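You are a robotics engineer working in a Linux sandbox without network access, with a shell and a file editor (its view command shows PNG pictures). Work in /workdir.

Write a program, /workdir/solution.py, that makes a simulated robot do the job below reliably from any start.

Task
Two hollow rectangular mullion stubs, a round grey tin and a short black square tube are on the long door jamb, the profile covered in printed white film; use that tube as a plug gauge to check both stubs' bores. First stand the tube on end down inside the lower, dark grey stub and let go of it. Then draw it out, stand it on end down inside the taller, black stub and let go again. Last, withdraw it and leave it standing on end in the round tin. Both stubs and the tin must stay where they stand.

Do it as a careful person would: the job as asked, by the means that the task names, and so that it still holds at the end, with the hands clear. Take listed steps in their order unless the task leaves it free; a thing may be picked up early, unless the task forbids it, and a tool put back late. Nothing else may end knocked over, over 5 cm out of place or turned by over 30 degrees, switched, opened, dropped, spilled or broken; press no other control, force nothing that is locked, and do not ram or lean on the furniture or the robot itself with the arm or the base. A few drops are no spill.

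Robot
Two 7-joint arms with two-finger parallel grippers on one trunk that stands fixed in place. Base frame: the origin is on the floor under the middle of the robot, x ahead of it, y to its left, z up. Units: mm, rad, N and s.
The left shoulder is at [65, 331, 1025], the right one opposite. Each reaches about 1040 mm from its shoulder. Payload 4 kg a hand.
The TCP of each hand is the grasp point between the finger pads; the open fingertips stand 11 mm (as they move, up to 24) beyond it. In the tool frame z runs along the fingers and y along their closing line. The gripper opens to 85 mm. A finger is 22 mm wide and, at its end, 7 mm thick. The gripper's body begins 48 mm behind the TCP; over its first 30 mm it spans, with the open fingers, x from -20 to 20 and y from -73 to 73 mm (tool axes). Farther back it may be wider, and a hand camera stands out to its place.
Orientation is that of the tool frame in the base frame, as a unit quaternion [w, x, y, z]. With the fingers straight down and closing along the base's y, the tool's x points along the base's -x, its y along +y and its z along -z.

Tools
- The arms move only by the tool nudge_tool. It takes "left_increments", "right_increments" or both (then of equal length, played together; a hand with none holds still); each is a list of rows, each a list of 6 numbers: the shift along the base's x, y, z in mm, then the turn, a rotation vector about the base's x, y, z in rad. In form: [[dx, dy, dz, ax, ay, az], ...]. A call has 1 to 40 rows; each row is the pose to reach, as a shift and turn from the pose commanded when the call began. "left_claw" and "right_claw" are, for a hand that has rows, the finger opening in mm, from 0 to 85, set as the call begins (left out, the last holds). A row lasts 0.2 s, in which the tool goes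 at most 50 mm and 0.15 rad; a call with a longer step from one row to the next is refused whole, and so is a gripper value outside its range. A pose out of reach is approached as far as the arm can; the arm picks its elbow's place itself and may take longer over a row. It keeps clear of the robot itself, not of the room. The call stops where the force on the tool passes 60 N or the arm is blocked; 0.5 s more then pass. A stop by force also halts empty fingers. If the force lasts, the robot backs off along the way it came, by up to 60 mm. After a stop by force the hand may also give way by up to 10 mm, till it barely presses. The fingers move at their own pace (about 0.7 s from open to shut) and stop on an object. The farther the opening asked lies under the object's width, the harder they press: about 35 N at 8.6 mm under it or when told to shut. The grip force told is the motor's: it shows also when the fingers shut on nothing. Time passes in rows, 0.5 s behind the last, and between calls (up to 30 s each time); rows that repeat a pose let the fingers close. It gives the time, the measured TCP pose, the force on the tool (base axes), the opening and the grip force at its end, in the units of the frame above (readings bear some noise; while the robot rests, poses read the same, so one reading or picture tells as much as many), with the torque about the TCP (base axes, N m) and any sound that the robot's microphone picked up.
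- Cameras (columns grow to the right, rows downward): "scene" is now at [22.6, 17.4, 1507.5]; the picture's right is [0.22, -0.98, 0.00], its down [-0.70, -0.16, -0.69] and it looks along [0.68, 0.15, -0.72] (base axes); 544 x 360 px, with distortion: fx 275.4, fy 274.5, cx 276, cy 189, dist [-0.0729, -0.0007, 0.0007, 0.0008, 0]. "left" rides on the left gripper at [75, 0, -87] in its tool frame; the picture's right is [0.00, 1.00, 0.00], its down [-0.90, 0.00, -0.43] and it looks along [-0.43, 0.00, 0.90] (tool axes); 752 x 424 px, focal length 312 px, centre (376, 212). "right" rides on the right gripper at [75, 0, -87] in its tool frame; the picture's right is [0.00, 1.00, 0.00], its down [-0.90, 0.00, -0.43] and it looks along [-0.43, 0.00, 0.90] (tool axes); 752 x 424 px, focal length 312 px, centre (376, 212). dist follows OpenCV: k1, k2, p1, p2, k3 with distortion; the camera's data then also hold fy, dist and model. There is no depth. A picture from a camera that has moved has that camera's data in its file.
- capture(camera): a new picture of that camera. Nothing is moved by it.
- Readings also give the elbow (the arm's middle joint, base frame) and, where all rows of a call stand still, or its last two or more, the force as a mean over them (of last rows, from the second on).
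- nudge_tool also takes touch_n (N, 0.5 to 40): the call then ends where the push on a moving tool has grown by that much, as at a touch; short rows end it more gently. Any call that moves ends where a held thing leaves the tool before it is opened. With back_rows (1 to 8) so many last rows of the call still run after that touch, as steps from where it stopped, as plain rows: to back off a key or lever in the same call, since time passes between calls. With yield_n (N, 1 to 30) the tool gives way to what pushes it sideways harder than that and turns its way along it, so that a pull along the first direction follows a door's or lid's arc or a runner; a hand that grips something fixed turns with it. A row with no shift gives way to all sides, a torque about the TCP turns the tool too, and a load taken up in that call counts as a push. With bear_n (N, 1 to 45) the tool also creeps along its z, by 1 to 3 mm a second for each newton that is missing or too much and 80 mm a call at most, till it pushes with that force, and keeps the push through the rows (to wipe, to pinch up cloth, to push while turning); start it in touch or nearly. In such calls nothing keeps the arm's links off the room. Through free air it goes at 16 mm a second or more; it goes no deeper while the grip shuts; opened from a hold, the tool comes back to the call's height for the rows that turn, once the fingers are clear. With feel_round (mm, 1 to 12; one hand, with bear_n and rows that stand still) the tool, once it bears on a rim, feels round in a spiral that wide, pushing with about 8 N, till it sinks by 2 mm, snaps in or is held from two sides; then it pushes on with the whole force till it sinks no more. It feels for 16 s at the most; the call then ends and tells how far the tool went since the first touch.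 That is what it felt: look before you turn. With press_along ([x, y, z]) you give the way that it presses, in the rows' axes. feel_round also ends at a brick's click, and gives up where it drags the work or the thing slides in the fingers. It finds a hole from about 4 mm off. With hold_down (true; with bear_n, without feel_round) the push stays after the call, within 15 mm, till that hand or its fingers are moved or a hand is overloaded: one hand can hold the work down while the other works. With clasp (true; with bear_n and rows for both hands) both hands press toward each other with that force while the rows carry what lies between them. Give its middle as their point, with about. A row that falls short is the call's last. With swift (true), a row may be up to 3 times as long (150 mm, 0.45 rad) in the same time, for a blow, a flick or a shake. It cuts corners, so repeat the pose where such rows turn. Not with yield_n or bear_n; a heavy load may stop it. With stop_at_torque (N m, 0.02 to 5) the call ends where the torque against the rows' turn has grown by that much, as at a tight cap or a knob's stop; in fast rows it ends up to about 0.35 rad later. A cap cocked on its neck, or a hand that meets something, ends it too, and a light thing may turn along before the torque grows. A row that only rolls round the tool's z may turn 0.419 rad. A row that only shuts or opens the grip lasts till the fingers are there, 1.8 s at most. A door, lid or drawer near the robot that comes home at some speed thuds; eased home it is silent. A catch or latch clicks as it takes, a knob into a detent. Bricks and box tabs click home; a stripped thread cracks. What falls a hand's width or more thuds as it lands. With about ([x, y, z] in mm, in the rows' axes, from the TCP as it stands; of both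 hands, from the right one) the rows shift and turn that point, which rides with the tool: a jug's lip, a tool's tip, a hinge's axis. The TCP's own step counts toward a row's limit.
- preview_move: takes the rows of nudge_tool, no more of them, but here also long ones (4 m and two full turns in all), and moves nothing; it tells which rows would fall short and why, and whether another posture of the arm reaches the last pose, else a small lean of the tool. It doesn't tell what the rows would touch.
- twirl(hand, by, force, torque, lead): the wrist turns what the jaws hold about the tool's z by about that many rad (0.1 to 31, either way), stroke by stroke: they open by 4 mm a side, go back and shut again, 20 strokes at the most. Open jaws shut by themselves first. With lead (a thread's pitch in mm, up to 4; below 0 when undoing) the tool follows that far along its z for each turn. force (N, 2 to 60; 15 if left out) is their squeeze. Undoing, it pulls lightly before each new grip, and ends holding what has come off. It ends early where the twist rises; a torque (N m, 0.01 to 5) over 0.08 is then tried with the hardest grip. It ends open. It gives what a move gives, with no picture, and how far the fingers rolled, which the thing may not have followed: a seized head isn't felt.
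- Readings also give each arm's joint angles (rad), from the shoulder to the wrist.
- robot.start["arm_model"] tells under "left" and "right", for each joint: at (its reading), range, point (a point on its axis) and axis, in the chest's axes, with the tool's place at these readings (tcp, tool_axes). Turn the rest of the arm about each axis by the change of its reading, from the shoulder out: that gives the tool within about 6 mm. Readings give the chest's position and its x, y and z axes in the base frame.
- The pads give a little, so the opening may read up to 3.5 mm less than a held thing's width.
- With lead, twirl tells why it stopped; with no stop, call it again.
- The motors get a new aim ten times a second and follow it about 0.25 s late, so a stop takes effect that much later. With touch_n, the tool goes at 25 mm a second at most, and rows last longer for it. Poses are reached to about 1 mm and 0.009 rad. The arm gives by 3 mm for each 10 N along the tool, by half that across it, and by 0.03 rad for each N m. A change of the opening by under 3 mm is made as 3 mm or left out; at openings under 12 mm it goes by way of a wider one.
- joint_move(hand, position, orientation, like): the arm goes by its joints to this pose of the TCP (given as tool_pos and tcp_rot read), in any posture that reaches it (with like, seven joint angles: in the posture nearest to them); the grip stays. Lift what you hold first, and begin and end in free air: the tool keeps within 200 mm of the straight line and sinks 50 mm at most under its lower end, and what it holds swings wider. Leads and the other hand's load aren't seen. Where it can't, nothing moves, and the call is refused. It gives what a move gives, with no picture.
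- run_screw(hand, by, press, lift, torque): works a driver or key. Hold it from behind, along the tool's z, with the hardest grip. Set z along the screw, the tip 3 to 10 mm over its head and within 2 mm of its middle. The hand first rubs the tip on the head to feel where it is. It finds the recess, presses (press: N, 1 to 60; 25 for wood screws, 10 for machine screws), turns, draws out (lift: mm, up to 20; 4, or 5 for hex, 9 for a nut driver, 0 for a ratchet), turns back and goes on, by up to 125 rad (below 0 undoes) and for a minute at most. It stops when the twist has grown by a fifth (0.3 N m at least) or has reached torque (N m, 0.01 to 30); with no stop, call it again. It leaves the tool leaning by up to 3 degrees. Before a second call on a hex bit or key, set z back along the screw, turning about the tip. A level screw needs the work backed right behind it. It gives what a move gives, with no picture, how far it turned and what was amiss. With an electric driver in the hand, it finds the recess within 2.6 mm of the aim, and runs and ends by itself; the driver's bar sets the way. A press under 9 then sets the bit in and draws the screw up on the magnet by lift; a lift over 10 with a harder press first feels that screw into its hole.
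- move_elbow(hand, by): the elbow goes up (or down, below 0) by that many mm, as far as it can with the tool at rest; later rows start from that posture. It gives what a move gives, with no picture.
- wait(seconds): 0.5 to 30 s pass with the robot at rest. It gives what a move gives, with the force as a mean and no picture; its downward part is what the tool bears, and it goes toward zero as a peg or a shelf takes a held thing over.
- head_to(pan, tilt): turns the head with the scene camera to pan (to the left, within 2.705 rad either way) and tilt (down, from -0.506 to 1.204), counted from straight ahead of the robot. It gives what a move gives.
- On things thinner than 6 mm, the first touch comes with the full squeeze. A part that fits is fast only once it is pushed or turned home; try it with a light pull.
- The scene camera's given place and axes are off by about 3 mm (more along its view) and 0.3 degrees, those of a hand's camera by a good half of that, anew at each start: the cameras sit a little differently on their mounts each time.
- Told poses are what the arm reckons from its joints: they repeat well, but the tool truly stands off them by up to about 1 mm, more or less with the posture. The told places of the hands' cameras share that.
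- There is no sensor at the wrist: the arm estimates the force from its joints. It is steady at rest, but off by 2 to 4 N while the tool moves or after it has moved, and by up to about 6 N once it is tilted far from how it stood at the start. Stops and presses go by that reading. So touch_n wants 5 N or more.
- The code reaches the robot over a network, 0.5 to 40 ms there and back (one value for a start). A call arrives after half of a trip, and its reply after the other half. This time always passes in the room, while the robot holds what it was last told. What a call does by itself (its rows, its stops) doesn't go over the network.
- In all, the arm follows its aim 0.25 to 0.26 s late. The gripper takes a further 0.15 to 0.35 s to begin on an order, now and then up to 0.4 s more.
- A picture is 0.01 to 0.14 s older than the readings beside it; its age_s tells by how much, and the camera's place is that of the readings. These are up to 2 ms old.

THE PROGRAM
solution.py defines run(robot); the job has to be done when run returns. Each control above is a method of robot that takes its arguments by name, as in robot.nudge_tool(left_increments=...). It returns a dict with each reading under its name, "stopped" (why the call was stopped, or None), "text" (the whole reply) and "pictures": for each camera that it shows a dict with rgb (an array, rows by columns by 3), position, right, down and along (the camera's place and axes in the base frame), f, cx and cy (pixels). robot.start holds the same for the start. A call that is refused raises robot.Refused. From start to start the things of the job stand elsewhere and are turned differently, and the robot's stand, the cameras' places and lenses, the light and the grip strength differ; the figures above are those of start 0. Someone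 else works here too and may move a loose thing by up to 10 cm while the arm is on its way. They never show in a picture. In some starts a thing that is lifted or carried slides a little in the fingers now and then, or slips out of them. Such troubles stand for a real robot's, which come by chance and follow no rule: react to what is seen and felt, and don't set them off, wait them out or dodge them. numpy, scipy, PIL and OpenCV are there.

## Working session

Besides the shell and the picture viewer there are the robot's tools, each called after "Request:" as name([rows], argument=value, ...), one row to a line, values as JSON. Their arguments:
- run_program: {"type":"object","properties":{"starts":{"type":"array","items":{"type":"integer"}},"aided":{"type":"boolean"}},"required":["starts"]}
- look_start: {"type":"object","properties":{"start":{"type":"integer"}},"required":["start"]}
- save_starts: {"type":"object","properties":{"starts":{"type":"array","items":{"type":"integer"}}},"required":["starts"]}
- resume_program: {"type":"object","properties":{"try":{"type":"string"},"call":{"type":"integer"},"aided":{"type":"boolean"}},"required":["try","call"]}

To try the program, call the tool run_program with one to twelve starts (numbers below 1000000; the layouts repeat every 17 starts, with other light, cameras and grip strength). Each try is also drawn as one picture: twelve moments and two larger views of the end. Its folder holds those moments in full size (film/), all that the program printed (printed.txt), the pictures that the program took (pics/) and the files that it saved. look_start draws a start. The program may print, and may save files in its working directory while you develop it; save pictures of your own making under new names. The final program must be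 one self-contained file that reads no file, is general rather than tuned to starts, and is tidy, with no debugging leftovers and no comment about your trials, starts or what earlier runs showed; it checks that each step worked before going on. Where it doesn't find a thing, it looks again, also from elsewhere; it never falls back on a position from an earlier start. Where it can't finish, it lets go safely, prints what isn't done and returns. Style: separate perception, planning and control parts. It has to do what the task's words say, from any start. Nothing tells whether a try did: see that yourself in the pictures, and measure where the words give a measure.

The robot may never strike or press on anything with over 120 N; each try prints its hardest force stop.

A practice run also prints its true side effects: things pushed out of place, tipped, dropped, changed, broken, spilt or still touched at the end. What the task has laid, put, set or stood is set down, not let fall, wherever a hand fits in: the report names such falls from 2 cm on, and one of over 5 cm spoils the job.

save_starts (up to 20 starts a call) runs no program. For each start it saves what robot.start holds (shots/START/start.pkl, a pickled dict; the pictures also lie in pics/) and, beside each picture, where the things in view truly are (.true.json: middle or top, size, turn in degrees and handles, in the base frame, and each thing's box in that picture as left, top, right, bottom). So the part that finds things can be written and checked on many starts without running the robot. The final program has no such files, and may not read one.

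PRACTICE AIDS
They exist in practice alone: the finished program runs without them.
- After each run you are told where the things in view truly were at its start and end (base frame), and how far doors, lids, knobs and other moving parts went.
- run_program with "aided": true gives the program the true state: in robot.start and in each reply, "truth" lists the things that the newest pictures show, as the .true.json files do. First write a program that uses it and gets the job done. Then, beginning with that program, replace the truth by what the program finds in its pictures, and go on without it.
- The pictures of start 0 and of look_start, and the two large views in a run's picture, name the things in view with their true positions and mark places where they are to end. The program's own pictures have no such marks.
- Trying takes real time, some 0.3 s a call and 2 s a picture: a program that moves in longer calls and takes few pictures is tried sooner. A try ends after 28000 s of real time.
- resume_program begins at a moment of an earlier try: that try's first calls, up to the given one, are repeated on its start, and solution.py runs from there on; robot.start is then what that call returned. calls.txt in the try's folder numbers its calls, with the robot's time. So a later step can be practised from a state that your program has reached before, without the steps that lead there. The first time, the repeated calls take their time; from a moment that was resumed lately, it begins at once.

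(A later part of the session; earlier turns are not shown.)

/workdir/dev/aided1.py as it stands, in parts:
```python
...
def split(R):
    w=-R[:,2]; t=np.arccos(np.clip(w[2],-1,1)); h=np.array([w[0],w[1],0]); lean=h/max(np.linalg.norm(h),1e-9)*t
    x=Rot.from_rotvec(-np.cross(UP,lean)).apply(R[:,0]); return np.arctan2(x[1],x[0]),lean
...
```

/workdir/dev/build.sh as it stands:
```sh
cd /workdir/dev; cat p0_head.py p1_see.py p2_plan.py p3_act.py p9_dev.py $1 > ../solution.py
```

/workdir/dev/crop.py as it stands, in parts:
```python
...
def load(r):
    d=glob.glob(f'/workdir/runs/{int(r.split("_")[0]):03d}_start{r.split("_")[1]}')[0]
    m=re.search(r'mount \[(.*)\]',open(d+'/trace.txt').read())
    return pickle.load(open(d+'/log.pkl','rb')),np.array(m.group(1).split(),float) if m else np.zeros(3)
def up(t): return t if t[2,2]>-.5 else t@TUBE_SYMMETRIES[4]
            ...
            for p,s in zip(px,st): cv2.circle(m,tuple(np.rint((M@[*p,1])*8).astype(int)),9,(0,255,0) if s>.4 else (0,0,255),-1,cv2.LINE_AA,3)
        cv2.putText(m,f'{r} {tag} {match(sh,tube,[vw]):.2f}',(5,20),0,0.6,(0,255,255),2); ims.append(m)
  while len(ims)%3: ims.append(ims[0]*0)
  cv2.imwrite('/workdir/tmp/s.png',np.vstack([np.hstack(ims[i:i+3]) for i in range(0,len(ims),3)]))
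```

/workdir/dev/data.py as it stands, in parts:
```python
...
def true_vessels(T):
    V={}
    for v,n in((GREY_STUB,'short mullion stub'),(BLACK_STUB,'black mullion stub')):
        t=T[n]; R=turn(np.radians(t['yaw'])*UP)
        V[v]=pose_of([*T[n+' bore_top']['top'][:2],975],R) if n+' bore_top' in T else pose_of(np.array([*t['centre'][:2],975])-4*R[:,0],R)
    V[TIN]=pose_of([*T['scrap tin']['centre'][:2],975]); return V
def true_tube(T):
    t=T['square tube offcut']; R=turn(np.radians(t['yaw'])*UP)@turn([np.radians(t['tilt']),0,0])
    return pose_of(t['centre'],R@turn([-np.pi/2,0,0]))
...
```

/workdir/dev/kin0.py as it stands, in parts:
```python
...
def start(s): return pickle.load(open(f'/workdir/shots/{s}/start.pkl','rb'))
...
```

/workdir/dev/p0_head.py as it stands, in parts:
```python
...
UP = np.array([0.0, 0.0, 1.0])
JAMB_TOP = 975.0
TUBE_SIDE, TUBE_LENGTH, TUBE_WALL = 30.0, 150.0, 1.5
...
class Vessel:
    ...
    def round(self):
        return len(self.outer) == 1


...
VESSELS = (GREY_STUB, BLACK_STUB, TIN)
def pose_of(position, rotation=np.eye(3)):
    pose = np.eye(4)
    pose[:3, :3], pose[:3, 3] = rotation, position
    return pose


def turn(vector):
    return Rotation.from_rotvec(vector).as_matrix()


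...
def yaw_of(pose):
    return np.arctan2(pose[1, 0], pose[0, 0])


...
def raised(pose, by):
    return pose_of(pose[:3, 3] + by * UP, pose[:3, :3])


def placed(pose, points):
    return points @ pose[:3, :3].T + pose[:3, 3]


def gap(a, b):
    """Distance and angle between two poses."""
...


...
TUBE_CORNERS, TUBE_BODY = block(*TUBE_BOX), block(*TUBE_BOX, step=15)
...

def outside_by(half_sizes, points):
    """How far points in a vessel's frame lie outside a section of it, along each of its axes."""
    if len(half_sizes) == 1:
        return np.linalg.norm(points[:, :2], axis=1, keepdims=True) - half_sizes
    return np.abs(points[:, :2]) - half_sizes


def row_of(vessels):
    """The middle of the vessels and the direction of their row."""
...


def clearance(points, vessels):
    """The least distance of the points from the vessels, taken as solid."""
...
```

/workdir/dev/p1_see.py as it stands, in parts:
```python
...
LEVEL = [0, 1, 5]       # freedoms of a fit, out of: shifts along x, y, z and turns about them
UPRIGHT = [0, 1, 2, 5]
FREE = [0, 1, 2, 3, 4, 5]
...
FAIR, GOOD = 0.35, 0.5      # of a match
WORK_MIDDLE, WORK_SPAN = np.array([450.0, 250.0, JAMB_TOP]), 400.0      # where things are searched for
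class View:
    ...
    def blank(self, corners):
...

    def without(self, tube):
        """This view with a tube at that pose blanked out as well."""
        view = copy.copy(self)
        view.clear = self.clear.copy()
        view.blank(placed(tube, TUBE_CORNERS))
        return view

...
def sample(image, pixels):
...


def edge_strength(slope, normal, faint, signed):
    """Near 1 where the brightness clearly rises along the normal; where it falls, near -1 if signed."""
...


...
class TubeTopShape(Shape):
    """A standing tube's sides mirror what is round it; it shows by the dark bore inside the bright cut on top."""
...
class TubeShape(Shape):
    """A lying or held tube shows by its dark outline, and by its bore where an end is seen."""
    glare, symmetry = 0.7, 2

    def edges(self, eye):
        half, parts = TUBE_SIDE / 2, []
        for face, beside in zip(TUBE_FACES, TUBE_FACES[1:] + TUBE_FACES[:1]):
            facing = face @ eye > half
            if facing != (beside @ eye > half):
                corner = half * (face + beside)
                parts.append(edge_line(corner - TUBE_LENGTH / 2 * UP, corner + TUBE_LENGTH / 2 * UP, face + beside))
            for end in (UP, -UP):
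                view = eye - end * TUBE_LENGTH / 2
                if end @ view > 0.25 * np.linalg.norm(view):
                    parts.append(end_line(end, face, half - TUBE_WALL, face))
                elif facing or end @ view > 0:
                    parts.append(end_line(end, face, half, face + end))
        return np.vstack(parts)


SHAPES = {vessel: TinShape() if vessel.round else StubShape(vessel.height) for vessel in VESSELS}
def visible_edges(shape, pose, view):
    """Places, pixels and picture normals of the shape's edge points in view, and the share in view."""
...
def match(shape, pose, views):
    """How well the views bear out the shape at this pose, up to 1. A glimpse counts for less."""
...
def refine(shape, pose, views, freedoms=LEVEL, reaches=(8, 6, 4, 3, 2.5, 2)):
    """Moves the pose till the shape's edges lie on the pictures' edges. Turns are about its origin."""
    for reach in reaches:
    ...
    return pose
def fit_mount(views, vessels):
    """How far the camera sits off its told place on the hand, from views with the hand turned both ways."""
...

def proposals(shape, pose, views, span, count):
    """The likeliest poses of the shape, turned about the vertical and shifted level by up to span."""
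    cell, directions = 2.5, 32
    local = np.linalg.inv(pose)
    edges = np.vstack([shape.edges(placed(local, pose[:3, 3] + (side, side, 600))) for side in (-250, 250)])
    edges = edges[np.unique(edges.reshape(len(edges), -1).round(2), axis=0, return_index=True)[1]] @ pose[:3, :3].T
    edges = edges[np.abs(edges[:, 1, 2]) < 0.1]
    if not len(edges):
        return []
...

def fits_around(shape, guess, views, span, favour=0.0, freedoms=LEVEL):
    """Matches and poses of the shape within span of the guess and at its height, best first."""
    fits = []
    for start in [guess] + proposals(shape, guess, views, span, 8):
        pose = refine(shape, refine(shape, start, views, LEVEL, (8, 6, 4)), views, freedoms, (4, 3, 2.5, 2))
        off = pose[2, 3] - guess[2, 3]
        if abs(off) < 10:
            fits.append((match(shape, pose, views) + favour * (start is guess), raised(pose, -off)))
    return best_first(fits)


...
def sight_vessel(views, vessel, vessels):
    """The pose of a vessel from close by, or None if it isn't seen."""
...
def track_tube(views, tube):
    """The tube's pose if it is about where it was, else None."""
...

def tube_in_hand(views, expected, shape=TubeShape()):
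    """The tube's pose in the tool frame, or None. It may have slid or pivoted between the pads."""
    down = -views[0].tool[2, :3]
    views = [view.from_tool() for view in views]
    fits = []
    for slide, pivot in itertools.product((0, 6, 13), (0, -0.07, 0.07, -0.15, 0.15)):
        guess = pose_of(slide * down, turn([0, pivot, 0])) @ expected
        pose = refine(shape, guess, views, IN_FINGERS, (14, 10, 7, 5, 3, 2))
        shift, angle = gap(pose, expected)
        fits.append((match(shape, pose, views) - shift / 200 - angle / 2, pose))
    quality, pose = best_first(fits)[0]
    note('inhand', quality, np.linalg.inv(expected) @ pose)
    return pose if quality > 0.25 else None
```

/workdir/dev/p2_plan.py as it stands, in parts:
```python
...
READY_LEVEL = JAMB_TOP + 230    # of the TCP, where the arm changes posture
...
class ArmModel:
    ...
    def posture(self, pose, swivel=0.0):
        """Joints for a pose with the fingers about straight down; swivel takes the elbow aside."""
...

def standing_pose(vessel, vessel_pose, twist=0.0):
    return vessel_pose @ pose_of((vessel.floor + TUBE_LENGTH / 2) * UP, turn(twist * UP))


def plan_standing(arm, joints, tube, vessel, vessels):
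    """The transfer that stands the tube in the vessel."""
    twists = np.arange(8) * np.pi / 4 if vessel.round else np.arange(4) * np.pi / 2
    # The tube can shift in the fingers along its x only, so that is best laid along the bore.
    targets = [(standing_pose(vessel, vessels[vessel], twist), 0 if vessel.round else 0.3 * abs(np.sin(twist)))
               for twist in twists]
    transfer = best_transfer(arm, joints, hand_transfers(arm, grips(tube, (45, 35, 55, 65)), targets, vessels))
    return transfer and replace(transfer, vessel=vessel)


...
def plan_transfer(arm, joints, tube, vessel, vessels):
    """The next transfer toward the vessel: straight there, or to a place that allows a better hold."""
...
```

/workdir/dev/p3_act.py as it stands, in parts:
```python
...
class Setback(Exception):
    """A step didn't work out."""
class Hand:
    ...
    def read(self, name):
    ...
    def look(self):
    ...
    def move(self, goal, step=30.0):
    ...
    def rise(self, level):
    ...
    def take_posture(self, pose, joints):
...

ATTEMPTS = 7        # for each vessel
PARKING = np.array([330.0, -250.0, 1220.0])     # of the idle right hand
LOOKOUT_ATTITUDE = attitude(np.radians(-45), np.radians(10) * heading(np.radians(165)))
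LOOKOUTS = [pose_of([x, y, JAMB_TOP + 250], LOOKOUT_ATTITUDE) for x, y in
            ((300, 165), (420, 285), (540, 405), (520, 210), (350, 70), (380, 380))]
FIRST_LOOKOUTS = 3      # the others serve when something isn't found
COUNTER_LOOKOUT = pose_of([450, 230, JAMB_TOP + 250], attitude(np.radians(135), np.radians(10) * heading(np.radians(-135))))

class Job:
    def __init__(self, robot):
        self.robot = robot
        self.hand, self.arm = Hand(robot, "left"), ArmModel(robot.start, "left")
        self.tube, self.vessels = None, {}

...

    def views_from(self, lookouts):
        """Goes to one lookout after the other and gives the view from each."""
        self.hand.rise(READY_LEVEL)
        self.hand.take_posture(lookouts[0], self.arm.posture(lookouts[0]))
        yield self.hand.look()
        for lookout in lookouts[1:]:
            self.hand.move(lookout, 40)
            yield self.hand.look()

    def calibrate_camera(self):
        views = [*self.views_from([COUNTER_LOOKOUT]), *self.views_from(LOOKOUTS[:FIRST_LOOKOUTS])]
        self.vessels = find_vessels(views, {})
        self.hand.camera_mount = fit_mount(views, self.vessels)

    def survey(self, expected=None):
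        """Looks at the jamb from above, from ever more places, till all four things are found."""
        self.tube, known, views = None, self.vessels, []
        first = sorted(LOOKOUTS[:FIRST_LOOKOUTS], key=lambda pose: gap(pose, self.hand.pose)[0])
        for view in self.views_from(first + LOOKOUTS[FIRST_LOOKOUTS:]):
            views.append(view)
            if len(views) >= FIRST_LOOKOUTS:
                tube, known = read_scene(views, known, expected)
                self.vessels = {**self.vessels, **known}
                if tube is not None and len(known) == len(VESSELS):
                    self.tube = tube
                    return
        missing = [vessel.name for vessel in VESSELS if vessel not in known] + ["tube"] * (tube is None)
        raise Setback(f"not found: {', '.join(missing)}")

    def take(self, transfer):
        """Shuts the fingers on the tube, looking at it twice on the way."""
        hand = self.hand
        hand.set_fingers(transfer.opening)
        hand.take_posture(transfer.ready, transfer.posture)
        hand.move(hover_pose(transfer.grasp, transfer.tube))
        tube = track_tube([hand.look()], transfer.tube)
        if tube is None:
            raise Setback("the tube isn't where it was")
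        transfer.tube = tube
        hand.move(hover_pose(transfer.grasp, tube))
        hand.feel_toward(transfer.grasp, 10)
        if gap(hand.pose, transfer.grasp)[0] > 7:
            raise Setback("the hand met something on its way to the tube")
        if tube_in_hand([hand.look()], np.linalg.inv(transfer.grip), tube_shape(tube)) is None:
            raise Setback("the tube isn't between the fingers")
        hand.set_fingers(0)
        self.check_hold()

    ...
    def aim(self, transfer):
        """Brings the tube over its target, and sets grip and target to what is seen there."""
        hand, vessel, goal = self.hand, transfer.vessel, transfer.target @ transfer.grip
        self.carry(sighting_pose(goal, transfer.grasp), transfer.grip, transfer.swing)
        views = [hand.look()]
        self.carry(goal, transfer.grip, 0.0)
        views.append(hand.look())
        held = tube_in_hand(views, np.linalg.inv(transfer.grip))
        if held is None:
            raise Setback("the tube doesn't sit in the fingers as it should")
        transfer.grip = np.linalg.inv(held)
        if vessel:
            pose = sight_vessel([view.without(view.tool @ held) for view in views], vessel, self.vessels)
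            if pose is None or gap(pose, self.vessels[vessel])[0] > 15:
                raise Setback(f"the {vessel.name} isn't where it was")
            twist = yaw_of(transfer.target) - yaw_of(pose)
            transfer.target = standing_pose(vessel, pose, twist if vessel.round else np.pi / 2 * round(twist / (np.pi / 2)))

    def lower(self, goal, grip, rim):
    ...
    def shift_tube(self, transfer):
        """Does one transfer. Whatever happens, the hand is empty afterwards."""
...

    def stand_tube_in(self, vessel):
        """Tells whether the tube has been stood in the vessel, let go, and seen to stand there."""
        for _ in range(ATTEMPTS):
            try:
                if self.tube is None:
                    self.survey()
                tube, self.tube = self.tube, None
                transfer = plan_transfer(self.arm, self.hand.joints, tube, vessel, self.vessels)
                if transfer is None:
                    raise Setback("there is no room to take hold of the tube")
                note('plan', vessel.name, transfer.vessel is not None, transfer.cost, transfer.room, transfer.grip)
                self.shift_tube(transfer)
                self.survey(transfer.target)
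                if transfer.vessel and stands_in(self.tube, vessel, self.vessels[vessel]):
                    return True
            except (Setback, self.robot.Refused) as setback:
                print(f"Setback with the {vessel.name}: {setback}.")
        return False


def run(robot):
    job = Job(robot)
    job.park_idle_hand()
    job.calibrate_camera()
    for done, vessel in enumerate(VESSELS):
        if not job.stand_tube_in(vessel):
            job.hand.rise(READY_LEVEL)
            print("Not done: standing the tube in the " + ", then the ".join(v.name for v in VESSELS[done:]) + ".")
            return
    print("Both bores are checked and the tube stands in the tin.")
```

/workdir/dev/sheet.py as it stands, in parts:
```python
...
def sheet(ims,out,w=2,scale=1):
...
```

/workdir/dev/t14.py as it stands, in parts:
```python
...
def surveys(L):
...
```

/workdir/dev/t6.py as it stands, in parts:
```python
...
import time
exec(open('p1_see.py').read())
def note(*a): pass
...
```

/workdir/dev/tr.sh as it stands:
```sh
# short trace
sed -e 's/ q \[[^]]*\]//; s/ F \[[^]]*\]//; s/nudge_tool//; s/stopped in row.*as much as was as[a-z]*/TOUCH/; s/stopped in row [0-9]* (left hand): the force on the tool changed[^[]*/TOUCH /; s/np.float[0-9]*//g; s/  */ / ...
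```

```bash
cd /workdir/dev; python3 - <<'E'
s=open('p1_see.py').read()
def rep(a,b):
    global s
    assert s.count(a)==1,(s.count(a),a)
    s=s.replace(a,b)
rep('glare, symmetry = 0.7, 2','glare, symmetry = 0.5, 2')
rep('def proposals(shape, pose, views, span, count):','def proposals(shape, pose, views, span, count=8):')
a=s.index('def fits_around('); b=s.index('def tube_in_hand(')
s=s[:a]+'''def fit(shape, start, views, freedoms=LEVEL):
    """Match and pose of the shape near the start, and at its height."""
    pose = refine(shape, refine(shape, start, views, LEVEL, (8, 6, 4)), views, freedoms, (4, 3, 2.5, 2))
    off = pose[2, 3] - start[2, 3]
    return match(shape, pose, views) * (abs(off) < 10), raised(pose, -off)


def search(shape, middle, views, span, freedoms=LEVEL):
    return [fit(shape, start, views, freedoms) for start in proposals(shape, middle, views, span)]


def best_first(fits):
    return sorted(fits, key=lambda fit: -fit[0])


def apart(pose, others, distance=45):
    return all(gap(pose, other)[0] > distance for other in others)


def confirm(shape, expected, views, others=()):
    """The exact pose of a thing that is about where it is expected; None if it has gone from there."""
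    quality, pose = fit(shape, expected, views)
    rivals = [rival for rival, place in search(shape, expected, views, 110.0)
              if apart(place, others) and apart(place, [pose], 15)]
    note('confirm', type(shape).__name__, quality, pose, gap(pose, expected)[0], round(max(rivals, default=0), 2))
    return pose if quality > max([FAIR] + [rival - 0.08 for rival in rivals]) else None


def find_vessels(views, known):
    """The vessels that the views show, each at a place of its own."""
    fits = [(*found, vessel) for vessel in VESSELS
            for found in search(SHAPES[vessel], pose_of(WORK_MIDDLE), views, WORK_SPAN, UPRIGHT)]
    for vessel, last_seen in known.items():
        quality, pose = fit(SHAPES[vessel], last_seen, views, UPRIGHT)
        fits.append((quality + 0.04, pose, vessel))
    found = {}
    for quality, pose, vessel in best_first(fits):
        if quality > FAIR and vessel not in found and apart(pose, found.values()):
            found[vessel] = pose
            note('vessel', vessel.name, quality, pose, [round(q, 2) for q, p, v in best_first(fits) if v == vessel and gap(p, pose)[0] > 20][:1])
    return found


def tube_shape(tube):
    return TubeTopShape() if tube[2, 2] > 0.5 else TubeShape()


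def lying(height):
    return pose_of(WORK_MIDDLE + (height + TUBE_SIDE / 2) * UP, turn([0, np.pi / 2, 0]))


def standing(height):
    return pose_of(WORK_MIDDLE + (height + TUBE_LENGTH / 2) * UP)


def leaning(upright, vessels):
    """The upright tube tilted about its top, so that it rests on the nearest vessel's rim."""
    top = placed(upright, TUBE_LENGTH / 2 * UP)
    vessel = min(vessels, key=lambda vessel: gap(vessels[vessel], upright)[0])
    local = placed(np.linalg.inv(vessels[vessel]), top)[:2]
    room = np.array(vessel.inner) - 17
    inside = local * min(1, room[0] / np.linalg.norm(local)) if vessel.round else np.clip(local, -room, room)
    axis = top - placed(vessels[vessel], np.array([*inside, vessel.height]))
    axis /= np.linalg.norm(axis)
    return pose_of(top - TUBE_LENGTH / 2 * axis, Rotation.align_vectors(axis, UP)[0].as_matrix() @ upright[:3, :3])


def stands_in(tube, vessel, vessel_pose):
    foot = placed(np.linalg.inv(vessel_pose) @ tube, -TUBE_LENGTH / 2 * UP[None])
    return bool(tube[2, 2] > 0.99 and abs(foot[0, 2] - vessel.floor) < 10
                and outside_by(vessel.inner, foot).max() < 5 - TUBE_SIDE / 2)


def standing_fits(views, vessels):
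    """Fits of the tube standing in one of the vessels."""
    return [(quality, tube) for vessel, pose in vessels.items()
            for quality, tube in search(TubeTopShape(), standing_pose(vessel, pose), views, 40.0, UPRIGHT)
            if stands_in(tube, vessel, pose)]


def lying_fits(views, vessels):
    """Fits of the tube lying flat on the jamb, beside the vessels."""
    return [(quality, tube) for quality, tube in search(TubeShape(), lying(0), views, WORK_SPAN, UPRIGHT)
            if clearance(placed(tube, TUBE_BODY), vessels) > -6]


def fallen_fits(views, vessels):
    """Fits of the tube wherever it may have fallen: propped up, leaning or beside the jamb."""
    guesses = [pose for height in (-45, -25, 15, 30, 45, 65)
               for pose in proposals(TubeShape(), lying(height), views, WORK_SPAN, 6)]
    guesses += proposals(TubeTopShape(), standing(0), views, WORK_SPAN, 6)
    guesses += [leaning(pose, vessels) for height in (-3, -14, -25)
                for pose in proposals(TubeTopShape(), standing(height), views, WORK_SPAN, 6)]
    poses = [refine(tube_shape(guess), guess, views, FREE, (14, 12, 10, 8, 6, 4, 3, 2, 2)) for guess in guesses]
    return [(match(tube_shape(pose), pose, views) - 0.07, pose)     # a free fit flatters the match
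            for guess, pose in zip(guesses, poses) if gap(guess, pose)[0] < 30]


def find_tube(views, vessels):
    """Match and pose of the likeliest tube at or beside the row of vessels."""
    middle, along = row_of(vessels)
    fits = [(0.0, None)]
    for finder in (standing_fits, lying_fits, fallen_fits):
        fits = best_first(fits + [(quality, tube) for quality, tube in finder(views, vessels)
                                  if abs(np.cross(along, tube[:3, 3] - middle)[2]) < 200])
        note('tube', finder.__name__, *fits[0], [round(q, 2) for q, p in fits if p is not None and gap(p, fits[0][1])[0] > 20][:1])
        if fits[0][0] > GOOD:
            break
    return fits[0]


'''+s[b:]
open('p1_see.py','w').write(s)

s=open('p2_plan.py').read()
a=s.index('def standing_pose('); b=s.index('def plan_standing(')
sp=s[a:b]; s=s[:a]+s[b:]
open('p2_plan.py','w').write(s)
s=open('p0_head.py').read()
rep('def outside_by(',sp+'def outside_by(')
open('p0_head.py','w').write(s)

s=open('p3_act.py').read()
a=s.index('LOOKOUTS = ['); b=s.index('COUNTER_LOOKOUT =')
s=s[:a]+'''LOOKOUTS, FURTHER_LOOKOUTS = ([pose_of([x, y, JAMB_TOP + 250], LOOKOUT_ATTITUDE) for x, y in places] for places in
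                              (((300, 165), (420, 285), (540, 405)), ((520, 210), (350, 70), (380, 380))))
'''+s[b:]
a=s.index('    def views_from('); b=s.index('    def take(self')
s=s[:a]+'''    def views_from(self, lookouts):
        """Goes to each of the lookouts, the nearest first, and gives the views from there."""
        hand, views = self.hand, []
        hand.rise(READY_LEVEL)
        for lookout in sorted(lookouts, key=lambda pose: gap(pose, hand.pose)[0]):
            if views:
                hand.move(lookout, 40)
            else:
                hand.take_posture(lookout, self.arm.posture(lookout))
            views.append(hand.look())
        return views

    def calibrate_camera(self):
        views = self.views_from([COUNTER_LOOKOUT]) + self.views_from(LOOKOUTS)
        self.hand.camera_mount = fit_mount(views, find_vessels(views, {}))

    def survey(self):
        """Finds the vessels and the tube from above the jamb; looks from further places if in doubt."""
        views = []
        for lookouts, needed in ((LOOKOUTS, GOOD), (FURTHER_LOOKOUTS, FAIR)):
            views += self.views_from(lookouts)
            found = find_vessels([view.without(self.tube) for view in views], self.vessels)
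            self.vessels.update(found)
            if len(found if needed == GOOD else self.vessels) == len(VESSELS):
                quality, tube = find_tube(views, self.vessels)
                if quality > needed:
                    self.tube = tube
                    return
        missing = [vessel.name for vessel in VESSELS if vessel not in self.vessels]
        raise Setback(f"the {' and the '.join(missing or ['tube'])} can't be seen")

'''+s[b:]
rep('track_tube([hand.look()], transfer.tube)','confirm(tube_shape(transfer.tube), transfer.tube, [hand.look()])')
rep('''            pose = sight_vessel([view.without(view.tool @ held) for view in views], vessel, self.vessels)
            if pose is None or gap(pose, self.vessels[vessel])[0] > 15:
''','''            pose = confirm(SHAPES[vessel], self.vessels[vessel], [view.without(view.tool @ held) for view in views],
                           [pose for other, pose in self.vessels.items() if other != vessel])
            if pose is None:
''')
rep('''            twist = yaw_of(transfer.target) - yaw_of(pose)
            transfer.target = standing_pose(vessel, pose, twist if vessel.round else np.pi / 2 * round(twist / (np.pi / 2)))
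''','''            transfer.target = pose @ np.linalg.inv(self.vessels[vessel]) @ transfer.target
''')
a=s.index('    def stand_tube_in('); b=s.index('def run(')
s=s[:a]+'''    def stand_tube_in(self, vessel):
        """Tells whether the tube has been stood in the vessel, let go, and seen to stand there."""
        released = False
        for _ in range(ATTEMPTS):
            try:
                if not self.surveyed:
                    self.survey()
                    self.surveyed = True
                if released and stands_in(self.tube, vessel, self.vessels[vessel]):
                    return True
                self.surveyed = False
                transfer = plan_transfer(self.arm, self.hand.joints, self.tube, vessel, self.vessels)
                if transfer is None:
                    raise Setback("there is no room to take hold of the tube")
                note('plan', vessel.name, transfer.vessel is not None, transfer.cost, transfer.room, transfer.grip)
                self.shift_tube(transfer)
                self.tube, released = transfer.target, transfer.vessel == vessel
            except (Setback, self.robot.Refused) as setback:
                print(f"Setback with the {vessel.name}: {setback}.")
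        return False


'''+s[b:]
rep('self.tube, self.vessels = None, {}','self.tube, self.vessels = None, {}      # their poses as last seen\n        self.surveyed = False                   # since the hand last went for the tube')
rep('ATTEMPTS = 7 ','ATTEMPTS = 8 ')
open('p3_act.py','w').write(s)
s=open('p1_see.py').read()
rep('''        """This view with a tube at that pose blanked out as well."""
        view = copy.copy(self)
        view.clear = self.clear.copy()
        view.blank(placed(tube, TUBE_CORNERS))
''','''        """This view with the tube blanked out as well, if its pose is known."""
        view = copy.copy(self)
        if tube is not None:
            view.clear = self.clear.copy()
            view.blank(placed(tube, TUBE_CORNERS))
''')
open('p1_see.py','w').write(s)
E
sh build.sh
cat > t18.py <<'E'
from t14 import *
import t6
N=[]
t6.note=lambda *a: N.append(a)
for r in sys.argv[1:]:
  L,mt=load(r)
  for k,tri in enumerate(surveys(L)[:5]):
    vs=[view(L[i],mt) for i in tri]; T=L[tri[-1]]['truth']; tube=up(true_tube(T)); t0=time.time(); N.clear(); TV=true_vessels(T)
    V=find_vessels([v.without(tube if k else None) for v in vs],{}); q,p=find_tube(vs,{**TV,**V})
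    print(r,tri[0],*[f'{n[1][:4]} {n[2]:.2f}/{(n[4] or [0])[0]:.2f}' for n in N],'err',*[f'{gap(V[v],TV[v])[0]:.1f}' for v in V],f'{gap(p,tube)[0]:.1f} {time.time()-t0:.0f}s')
E
(python3 t18.py 7_9 7_15 > /tmp/a.txt & python3 t18.py 7_20 7_31 > /tmp/b.txt; wait; cat /tmp/a.txt /tmp/b.txt)
```

```text
7_9 4 blac 0.65/0.30 tin 0.55/0.37 grey 0.54/0.35 stan 0.23/0.17 lyin 0.77/0.44 err 1.3 1.7 1.4 0.6 7s
7_9 11 grey 0.62/0.36 blac 0.61/0.33 tin 0.55/0.35 stan 0.64/0.24 err 1.4 1.3 1.3 0.5 3s
7_9 18 blac 0.60/0.33 tin 0.55/0.37 grey 0.53/0.30 stan 0.66/0.24 err 1.6 1.9 1.4 1.0 3s
7_9 25 blac 0.62/0.31 tin 0.56/0.36 grey 0.50/0.39 stan 0.62/0.17 err 1.2 1.6 1.4 1.8 4s
7_15 4 tin 0.65/0.33 blac 0.63/0.35 grey 0.46/0.29 stan 0.19/0.18 lyin 0.70/0.19 err 3.5 1.5 1.9 0.6 7s
7_15 11 tin 0.65/0.32 blac 0.64/0.33 grey 0.51/0.31 stan 0.64/0.21 err 2.7 1.5 1.8 1.1 5s
7_15 18 blac 0.65/0.34 tin 0.65/0.33 grey 0.47/0.29 stan 0.65/0.19 err 1.4 3.6 1.8 0.4 3s
7_15 24 tin 0.65/0.34 blac 0.65/0.34 grey 0.47/0.29 stan 0.65/0.24 err 3.8 1.5 1.7 0.4 4s
7_15 30 blac 0.66/0.26 tin 0.63/0.41 grey 0.55/0.27 stan 0.62/0.21 err 1.7 2.9 2.1 0.3 3s
7_20 4 tin 0.58/0.42 blac 0.51/0.32 grey 0.43/0.29 stan 0.19/0.18 lyin 0.54/0.25 err 3.0 1.9 1.3 1.8 7s
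7_20 11 tin 0.59/0.45 blac 0.50/0.31 grey 0.42/0.33 stan 0.19/0.18 lyin 0.56/0.33 err 2.3 1.6 1.3 1.3 6s
7_20 18 tin 0.60/0.41 grey 0.51/0.30 blac 0.51/0.32 stan 0.60/0.20 err 0.9 1.2 1.7 0.5 3s
7_20 25 tin 0.60/0.45 blac 0.49/0.35 grey 0.42/0.28 stan 0.62/0.27 err 3.1 1.9 1.3 0.2 4s
7_20 31 tin 0.59/0.47 blac 0.50/0.35 grey 0.43/0.29 stan 0.62/0.26 err 0.4 1.7 1.3 0.2 4s
7_31 4 tin 0.65/0.31 blac 0.57/0.35 grey 0.44/0.27 stan 0.27/0.19 lyin 0.70/0.39 err 2.3 2.0 2.6 0.2 6s
7_31 11 tin 0.61/0.30 blac 0.60/0.37 grey 0.47/0.36 stan 0.20/0.18 lyin 0.64/0.30 err 2.5 2.0 2.4 0.6 7s
7_31 18 tin 0.62/0.31 blac 0.60/0.36 grey 0.54/0.30 stan 0.63/0.19 err 2.0 2.1 2.6 1.1 4s
7_31 25 blac 0.65/0.35 tin 0.64/0.33 grey 0.47/0.28 stan 0.63/0.20 err 2.3 2.3 2.6 1.1 4s
7_31 32 tin 0.67/0.30 blac 0.60/0.36 grey 0.47/0.29 stan 0.64/0.26 err 2.6 2.2 2.4 0.5 4s
```

Request:
run_program(starts=[15,20,41,46,50,55], aided=true)

```text
start 15: the program ran to its end; ended at 253 s after 139 calls; force stops 0; side effects: none; picture: runs/008_start15/film.png
truly, at the start (base frame, mm): square tube offcut middle [508.0, 336.0, 990.0], turned 90.0 degrees; short mullion stub bore top [287.0, 147.0, 975.0], turned -44.0 degrees; black mullion stub bore top [356.0, 236.0, 975.0], turned -56.0 degrees; scrap tin top [594.0, 480.0, 979.0], turned 97.0 degrees; short mullion stub middle [290.0, 144.0, 997.0], turned -44.0 degrees; black mullion stub middle [358.0, 233.0, 1007.0], turned -56.0 degrees; jamb end channel middle [196.0, 51.0, 959.0], slid to 7.0 (shut 0.0, open 20.0); scrap tin middle [594.0, 480.0, 1005.0], turned 97.0 degrees; white wedge middle [629.0, 135.0, 935.0], turned -45.0 degrees; black head profile middle [295.0, 829.0, 952.0], turned -45.0 degrees
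truly, at the end (base frame, mm): square tube offcut middle [594.0, 482.0, 1054.0], turned -135.0 degrees; short mullion stub bore top [287.0, 147.0, 975.0], turned -44.0 degrees; black mullion stub bore top [356.0, 236.0, 975.0], turned -56.0 degrees; scrap tin top [594.0, 480.0, 979.0], turned 97.0 degrees; short mullion stub middle [290.0, 144.0, 997.0], turned -44.0 degrees; black mullion stub middle [358.0, 233.0, 1007.0], turned -56.0 degrees; jamb end channel middle [196.0, 51.0, 959.0], slid to 7.0 (shut 0.0, open 20.0); long grey offcut middle [408.0, -300.0, 805.0], turned -35.0 degrees; driver bit middle [466.0, -208.0, 810.0], turned 49.0 degrees; driver bit middle [475.0, -215.0, 810.0], turned 49.0 degrees; long thin white offcut middle [414.0, -349.0, 802.0], turned -30.0 degrees; steel air screwdriver middle [472.0, -374.0, 834.0], turned -27.0 degrees; white wedge middle [629.0, 135.0, 935.0], turned -45.0 degrees; steel air screwdriver trigger middle [496.0, -333.0, 820.0], slid to -0.0 (shut 0.0, open 6.0); small bit box middle [471.0, -211.0, 807.0], turned -41.0 degrees; tall white offcut middle [516.0, -218.0, 815.0], turned -26.0 degrees
truly, parts that move: jamb end channel slides from 0 (shut) to 20 (open) mm: 7 at the start, 7 to 7 on the way, 7 at the end; steel air screwdriver trigger slides from 0 (shut) to 6 (open) mm: -0 at the start, -0 to -0 on the way, -0 at the end; steel air screwdriver direction switch slides from 0 (shut) to 12 (open) mm: 0 at the start, 0 to 0 on the way, 0 at the end
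Setback with the tin: the tube isn't between the fingers.
Setback with the tin: the tube isn't between the fingers.
Setback with the tin: the tube isn't between the fingers.
Both bores are checked and the tube stands in the tin.

start 20: the program ran to its end; ended at 364 s after 208 calls; force stops 0; side effects: none; picture: runs/008_start20/film.png
truly, at the start (base frame, mm): square tube offcut middle [544.0, 322.0, 990.0], turned -92.0 degrees; short mullion stub bore top [322.0, 112.0, 975.0], turned -44.0 degrees; black mullion stub bore top [429.0, 207.0, 975.0], turned -123.0 degrees; scrap tin top [650.0, 439.0, 979.0], turned -45.0 degrees; short mullion stub middle [325.0, 109.0, 997.0], turned -44.0 degrees; black mullion stub middle [427.0, 204.0, 1007.0], turned -123.0 degrees; jamb end channel middle [231.0, 16.0, 959.0], slid to 7.0 (shut 0.0, open 20.0); scrap tin middle [650.0, 439.0, 1005.0], turned -45.0 degrees; white wedge middle [665.0, 99.0, 935.0], turned -45.0 degrees; black head profile middle [330.0, 794.0, 952.0], turned -45.0 degrees
truly, at the end (base frame, mm): square tube offcut middle [428.0, 206.0, 1050.0], turned 57.0 degrees; short mullion stub bore top [322.0, 112.0, 975.0], turned -44.0 degrees; black mullion stub bore top [429.0, 207.0, 975.0], turned -123.0 degrees; scrap tin top [650.0, 439.0, 979.0], turned -45.0 degrees; black mullion stub middle [427.0, 204.0, 1007.0], turned -123.0 degrees; short mullion stub middle [325.0, 109.0, 997.0], turned -44.0 degrees; jamb end channel middle [231.0, 16.0, 959.0], slid to 7.0 (shut 0.0, open 20.0); white wedge middle [665.0, 99.0, 935.0], turned -45.0 degrees; scrap tin middle [650.0, 439.0, 1005.0], turned -45.0 degrees; long grey offcut middle [443.0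, -336.0, 805.0], turned -35.0 degrees; driver bit middle [502.0, -243.0, 810.0], turned 49.0 degrees; driver bit middle [510.0, -250.0, 810.0], turned 49.0 degrees
truly, parts that move: jamb end channel slides from 0 (shut) to 20 (open) mm: 7 at the start, 7 to 7 on the way, 7 at the end
Setback with the tin: the tube isn't between the fingers.
Setback with the tin: the tube isn't between the fingers.
Setback with the tin: the tube isn't between the fingers.
Setback with the tin: the tube isn't between the fingers.
Setback with the tin: the tube isn't between the fingers.
Setback with the tin: the tube isn't between the fingers.
Setback with the tin: the tube isn't between the fingers.
Setback with the tin: the tube isn't between the fingers.
Not done: standing the tube in the tin.

start 41: the program ran to its end; ended at 165 s after 94 calls; force stops 0; side effects: none; picture: runs/008_start41/film.png
truly, at the start (base frame, mm): square tube offcut middle [528.0, 304.0, 990.0], turned -93.0 degrees; short mullion stub bore top [322.0, 112.0, 975.0], turned -44.0 degrees; black mullion stub bore top [378.0, 190.0, 975.0], turned -38.0 degrees; scrap tin top [605.0, 428.0, 979.0], turned 137.0 degrees; short mullion stub middle [325.0, 109.0, 997.0], turned -44.0 degrees; black mullion stub middle [381.0, 187.0, 1007.0], turned -38.0 degrees; jamb end channel middle [231.0, 16.0, 959.0], slid to 7.0 (shut 0.0, open 20.0); scrap tin middle [605.0, 428.0, 1005.0], turned 137.0 degrees; white wedge middle [665.0, 99.0, 935.0], turned -45.0 degrees; front jamb screw middle [707.0, 495.0, 964.0], turned -45.0 degrees
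truly, at the end (base frame, mm): square tube offcut middle [605.0, 429.0, 1054.0], turned 45.0 degrees; short mullion stub bore top [322.0, 112.0, 975.0], turned -44.0 degrees; black mullion stub bore top [378.0, 190.0, 975.0], turned -38.0 degrees; scrap tin top [605.0, 428.0, 979.0], turned 137.0 degrees; black mullion stub middle [381.0, 187.0, 1007.0], turned -38.0 degrees; short mullion stub middle [325.0, 109.0, 997.0], turned -44.0 degrees; jamb end channel middle [231.0, 16.0, 959.0], slid to 7.0 (shut 0.0, open 20.0); long grey offcut middle [443.0, -336.0, 805.0], turned -35.0 degrees; driver bit middle [502.0, -243.0, 810.0], turned 49.0 degrees; driver bit middle [510.0, -250.0, 810.0], turned 49.0 degrees
truly, parts that move: jamb end channel slides from 0 (shut) to 20 (open) mm: 7 at the start, 7 to 7 on the way, 7 at the end
Both bores are checked and the tube stands in the tin.

start 46: the program ran to its end; ended at 166 s after 94 calls; force stops 0; side effects: none; picture: runs/008_start46/film.png
truly, at the start (base frame, mm): square tube offcut middle [473.0, 237.0, 990.0], turned 44.0 degrees; short mullion stub bore top [252.0, 41.0, 975.0], turned -44.0 degrees; black mullion stub bore top [336.0, 132.0, 975.0], turned 42.0 degrees; scrap tin top [559.0, 380.0, 979.0], turned -112.0 degrees; black mullion stub middle [339.0, 135.0, 1007.0], turned 42.0 degrees; scrap tin middle [559.0, 380.0, 1005.0], turned -112.0 degrees; short mullion stub middle [255.0, 38.0, 997.0], turned -44.0 degrees; white wedge middle [594.0, 28.0, 935.0], turned -45.0 degrees; front jamb screw middle [636.0, 424.0, 964.0], turned -45.0 degrees; jamb end channel middle [160.0, -55.0, 959.0], slid to 7.0 (shut 0.0, open 20.0); door jamb profile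 middle [718.0, 506.0, 952.0], turned -45.0 degrees; black head profile middle [260.0, 723.0, 952.0], turned -45.0 degrees; rear jamb screw middle [742.0, 530.0, 964.0], turned -45.0 degrees; sponge middle [841.0, 50.0, 946.0]
truly, at the end (base frame, mm): square tube offcut middle [560.0, 382.0, 1054.0], turned 135.0 degrees; short mullion stub bore top [252.0, 41.0, 975.0], turned -44.0 degrees; black mullion stub bore top [336.0, 132.0, 975.0], turned 42.0 degrees; scrap tin top [559.0, 380.0, 979.0], turned -112.0 degrees; black mullion stub middle [339.0, 135.0, 1007.0], turned 42.0 degrees; short mullion stub middle [255.0, 38.0, 997.0], turned -44.0 degrees; jamb end channel middle [160.0, -55.0, 959.0], slid to 7.0 (shut 0.0, open 20.0); scrap tin middle [559.0, 380.0, 1005.0], turned -112.0 degrees; driver bit middle [431.0, -314.0, 810.0], turned 49.0 degrees; short black offcut middle [464.0, -274.0, 812.0], turned 61.0 degrees; driver bit middle [439.0, -321.0, 810.0], turned 49.0 degrees; white wedge middle [594.0, 28.0, 935.0], turned -45.0 degrees; small bit box middle [435.0, -318.0, 807.0], turned -41.0 degrees; tall white offcut middle [480.0, -324.0, 815.0], turned -26.0 degrees; teal tapping block middle [499.0, -264.0, 813.0], turned -25.0 degrees; long grey offcut middle [372.0, -407.0, 805.0], turned -35.0 degrees
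truly, parts that move: jamb end channel slides from 0 (shut) to 20 (open) mm: 7 at the start, 7 to 7 on the way, 7 at the end
Both bores are checked and the tube stands in the tin.

start 50: the program ran to its end; ended at 399 s after 208 calls; force stops 0; side effects: none; picture: runs/008_start50/film.png
truly, at the start (base frame, mm): square tube offcut middle [441.0, 284.0, 990.0], turned -28.0 degrees; short mullion stub bore top [252.0, 41.0, 975.0], turned -44.0 degrees; black mullion stub bore top [376.0, 137.0, 975.0], turned -150.0 degrees; scrap tin top [579.0, 390.0, 979.0], turned -131.0 degrees; black mullion stub middle [373.0, 135.0, 1007.0], turned -150.0 degrees; short mullion stub middle [255.0, 38.0, 997.0], turned -44.0 degrees; white wedge middle [594.0, 29.0, 935.0], turned -45.0 degrees; scrap tin middle [579.0, 390.0, 1005.0], turned -131.0 degrees; black head profile middle [260.0, 723.0, 952.0], turned -45.0 degrees; jamb end channel middle [160.0, -55.0, 959.0], slid to 7.0 (shut 0.0, open 20.0); sponge middle [841.0, 50.0, 946.0]
truly, at the end (base frame, mm): square tube offcut middle [375.0, 136.0, 1050.0], turned 120.0 degrees; short mullion stub bore top [252.0, 41.0, 975.0], turned -44.0 degrees; black mullion stub bore top [376.0, 137.0, 975.0], turned -150.0 degrees; black mullion stub middle [373.0, 135.0, 1007.0], turned -150.0 degrees; short mullion stub middle [255.0, 38.0, 997.0], turned -44.0 degrees; white wedge middle [594.0, 29.0, 935.0], turned -45.0 degrees; jamb end channel middle [160.0, -55.0, 959.0], slid to 7.0 (shut 0.0, open 20.0); scrap tin middle [579.0, 390.0, 1005.0], turned -131.0 degrees; driver bit middle [431.0, -314.0, 810.0], turned 49.0 degrees; short black offcut middle [464.0, -274.0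, 812.0], turned 61.0 degrees; driver bit middle [439.0, -321.0, 810.0], turned 49.0 degrees; small bit box middle [435.0, -318.0, 807.0], turned -41.0 degrees; tall white offcut middle [481.0, -324.0, 815.0], turned -26.0 degrees; teal tapping block middle [499.0, -264.0, 813.0], turned -25.0 degrees; long grey offcut middle [372.0, -407.0, 805.0], turned -35.0 degrees
truly, parts that move: jamb end channel slides from 0 (shut) to 20 (open) mm: 7 at the start, 7 to 7 on the way, 7 at the end
Setback with the tin: the tube isn't between the fingers.
Setback with the tin: the tube isn't between the fingers.
Setback with the tin: the tube isn't between the fingers.
Setback with the tin: the tube isn't between the fingers.
Setback with the tin: the tube isn't between the fingers.
Setback with the tin: the tube isn't between the fingers.
Setback with the tin: the tube isn't between the fingers.
Setback with the tin: the tube isn't between the fingers.
Not done: standing the tube in the tin.

start 55: the program ran to its end; ended at 204 s after 120 calls; force stops 0; side effects: none; picture: runs/008_start55/film.png
truly, at the start (base frame, mm): square tube offcut middle [471.0, 281.0, 990.0], turned 5.0 degrees; short mullion stub bore top [252.0, 41.0, 975.0], turned -44.0 degrees; black mullion stub bore top [365.0, 129.0, 975.0], turned -123.0 degrees; scrap tin top [553.0, 382.0, 979.0], turned 137.0 degrees; black mullion stub middle [363.0, 125.0, 1007.0], turned -123.0 degrees; short mullion stub middle [255.0, 38.0, 997.0], turned -44.0 degrees; scrap tin middle [553.0, 382.0, 1005.0], turned 137.0 degrees; jamb end channel middle [160.0, -55.0, 959.0], slid to 7.0 (shut 0.0, open 20.0); white wedge middle [594.0, 28.0, 935.0], turned -45.0 degrees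; black head profile middle [260.0, 723.0, 952.0], turned -45.0 degrees; door jamb profile middle [718.0, 506.0, 952.0], turned -45.0 degrees
truly, at the end (base frame, mm): square tube offcut middle [553.0, 382.0, 1054.0], turned 135.0 degrees; short mullion stub bore top [252.0, 41.0, 975.0], turned -44.0 degrees; black mullion stub bore top [365.0, 129.0, 975.0], turned -123.0 degrees; scrap tin top [553.0, 382.0, 979.0], turned 137.0 degrees; black mullion stub middle [363.0, 125.0, 1007.0], turned -123.0 degrees; short mullion stub middle [255.0, 38.0, 997.0], turned -44.0 degrees; jamb end channel middle [160.0, -55.0, 959.0], slid to 7.0 (shut 0.0, open 20.0); scrap tin middle [553.0, 382.0, 1005.0], turned 137.0 degrees; driver bit middle [431.0, -314.0, 810.0], turned 49.0 degrees; short black offcut middle [464.0, -274.0, 812.0], turned 61.0 degrees; driver bit middle [439.0, -321.0, 810.0], turned 49.0 degrees; white wedge middle [594.0, 28.0, 935.0], turned -45.0 degrees; small bit box middle [435.0, -318.0, 807.0], turned -41.0 degrees; tall white offcut middle [480.0, -324.0, 815.0], turned -26.0 degrees; teal tapping block middle [499.0, -264.0, 813.0], turned -25.0 degrees; long grey offcut middle [372.0, -407.0, 805.0], turned -35.0 degrees
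truly, parts that move: jamb end channel slides from 0 (shut) to 20 (open) mm: 7 at the start, 7 to 7 on the way, 7 at the end
Both bores are checked and the tube stands in the tin.
```

```bash
cd /workdir/dev; for s in 15 20 50; do sh tr.sh 008_start$s | grep -A8 -m1 'plan tin' | grep -v '^#[0-9]* [0-9]' | cut -c1-130; done; for s in 41 46 55; do sh tr.sh 008_start$s | grep -E 'inhand|confirm' | awk '{printf "%s ", ($1=="inhand"? "ih " $2 : substr($2,1,7) " " $3 "/" $NF " d" $(NF-1))} END {print ""}'; done
```

```text
plan tin True 0.35 0.25 [ 1. 0. 42.] yaw 0 z [-0.21 0. -0.98]
#72 picture p21
confirm TubeTopShape 0.61 [ 358. 235.9 1050. ] yaw -147 z [0. 0. 1.] 0.63 0.31
#75 picture p22
plan tin True 0.57 0.22 [ 2. 0. 42.] yaw 0 z [-0.41 0. -0.91]
#98 picture p28
confirm TubeTopShape 0.57 [ 428.7 203.8 1050. ] yaw -123 z [0. 0. 1.] 1.97 0.34
#101 picture p29
plan tin True 0.36 0.23 [ 1. 0. 42.] yaw 0 z [-0.21 0. -0.98]
#98 picture p28
confirm TubeTopShape 0.62 [ 374.3 137.4 1050. ] yaw -150 z [0. 0. 1.] 2.41 0.33
#101 picture p29
TubeSha 0.62/0.26 d1.39 ih 0.56 ih 0.74 StubSha 0.55/0.32 d2.44 TubeTop 0.61/0.37 d1.08 ih 0.55 ih 0.50 StubSha 0.53/0.30 d0.42 TubeTop 0.61/0.39 d1.76 ih 0.47 ih 0.58 TinShap 0.49/0.32 d2.21 
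TubeSha 0.49/0.27 d1.62 ih 0.64 ih 0.75 StubSha 0.65/0.27 d2.87 TubeTop 0.61/0.32 d0.40 ih 0.53 ih 0.42 StubSha 0.57/0.34 d0.82 TubeTop 0.62/0.38 d0.35 ih 0.53 ih 0.50 TinShap 0.55/0.29 d0.41 
TubeSha 0.70/0.49 d0.30 ih 0.70 ih 0.69 TubeSha 0.55/0.32 d1.23 ih 0.46 ih 0.68 StubSha 0.56/0.29 d0.89 TubeTop 0.58/0.30 d1.28 ih 0.54 ih 0.39 StubSha 0.52/0.26 d0.52 TubeTop 0.58/0.38 d0.55 ih 0.53 ih 0.42 TinShap 0.53/0.25 d2.42 
```

```bash
cd /workdir/dev; for s in 15 20 50; do sh tr.sh 008_start$s | grep -A12 -m1 'plan tin' | grep inhand | cut -c1-130; done; cat > full.py <<'E'
from crop import *
from sheet import sheet
ims=[]
for a in sys.argv[1:]:
    r,tags=a.split(':'); L,mt=load(r)
    for tag in tags.split(','):
        e=L[int(tag)]; vw=view(e,mt); tube=up(true_tube(e['truth'])); m=e['pic']['rgb'][...,::-1].copy(); m[vw.clear<.5]=m[vw.clear<.5]//2+[60,0,0]
        sh=TubeShape(); _,px,nr,share=visible_edges(sh,tube,vw)
        if share:
            st=edge_strength(sample(vw.slope,px[:,None]+np.array([-2,-1,0,1,2])[:,None]*nr[:,None]),nr[:,None],sh.faint,sh.signed).max(1)
            for p,s in zip(px,st): cv2.circle(m,tuple(np.rint(p*8).astype(int)),12,(0,255,0) if s>.4 else (0,0,255),-1,cv2.LINE_AA,3)
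        cv2.putText(m,f'{r} {tag}',(5,20),0,0.6,(0,255,255),2); ims.append(m)
sheet(ims,'/workdir/tmp/s.png')
E
python3 full.py 8_15:22 8_20:29 8_50:29 8_55:24
```

```text
inhand 0.06 [-0.4 -2.8 -4.9] yaw 0 z [0. 0. 1.]
inhand 0.00 [-0.3 2.4 -8.7] yaw 0 z [0.05 0. 1. ]
inhand 0.00 [ 0.5 2.7 -5.4] yaw 0 z [0.02 0. 1. ]
```

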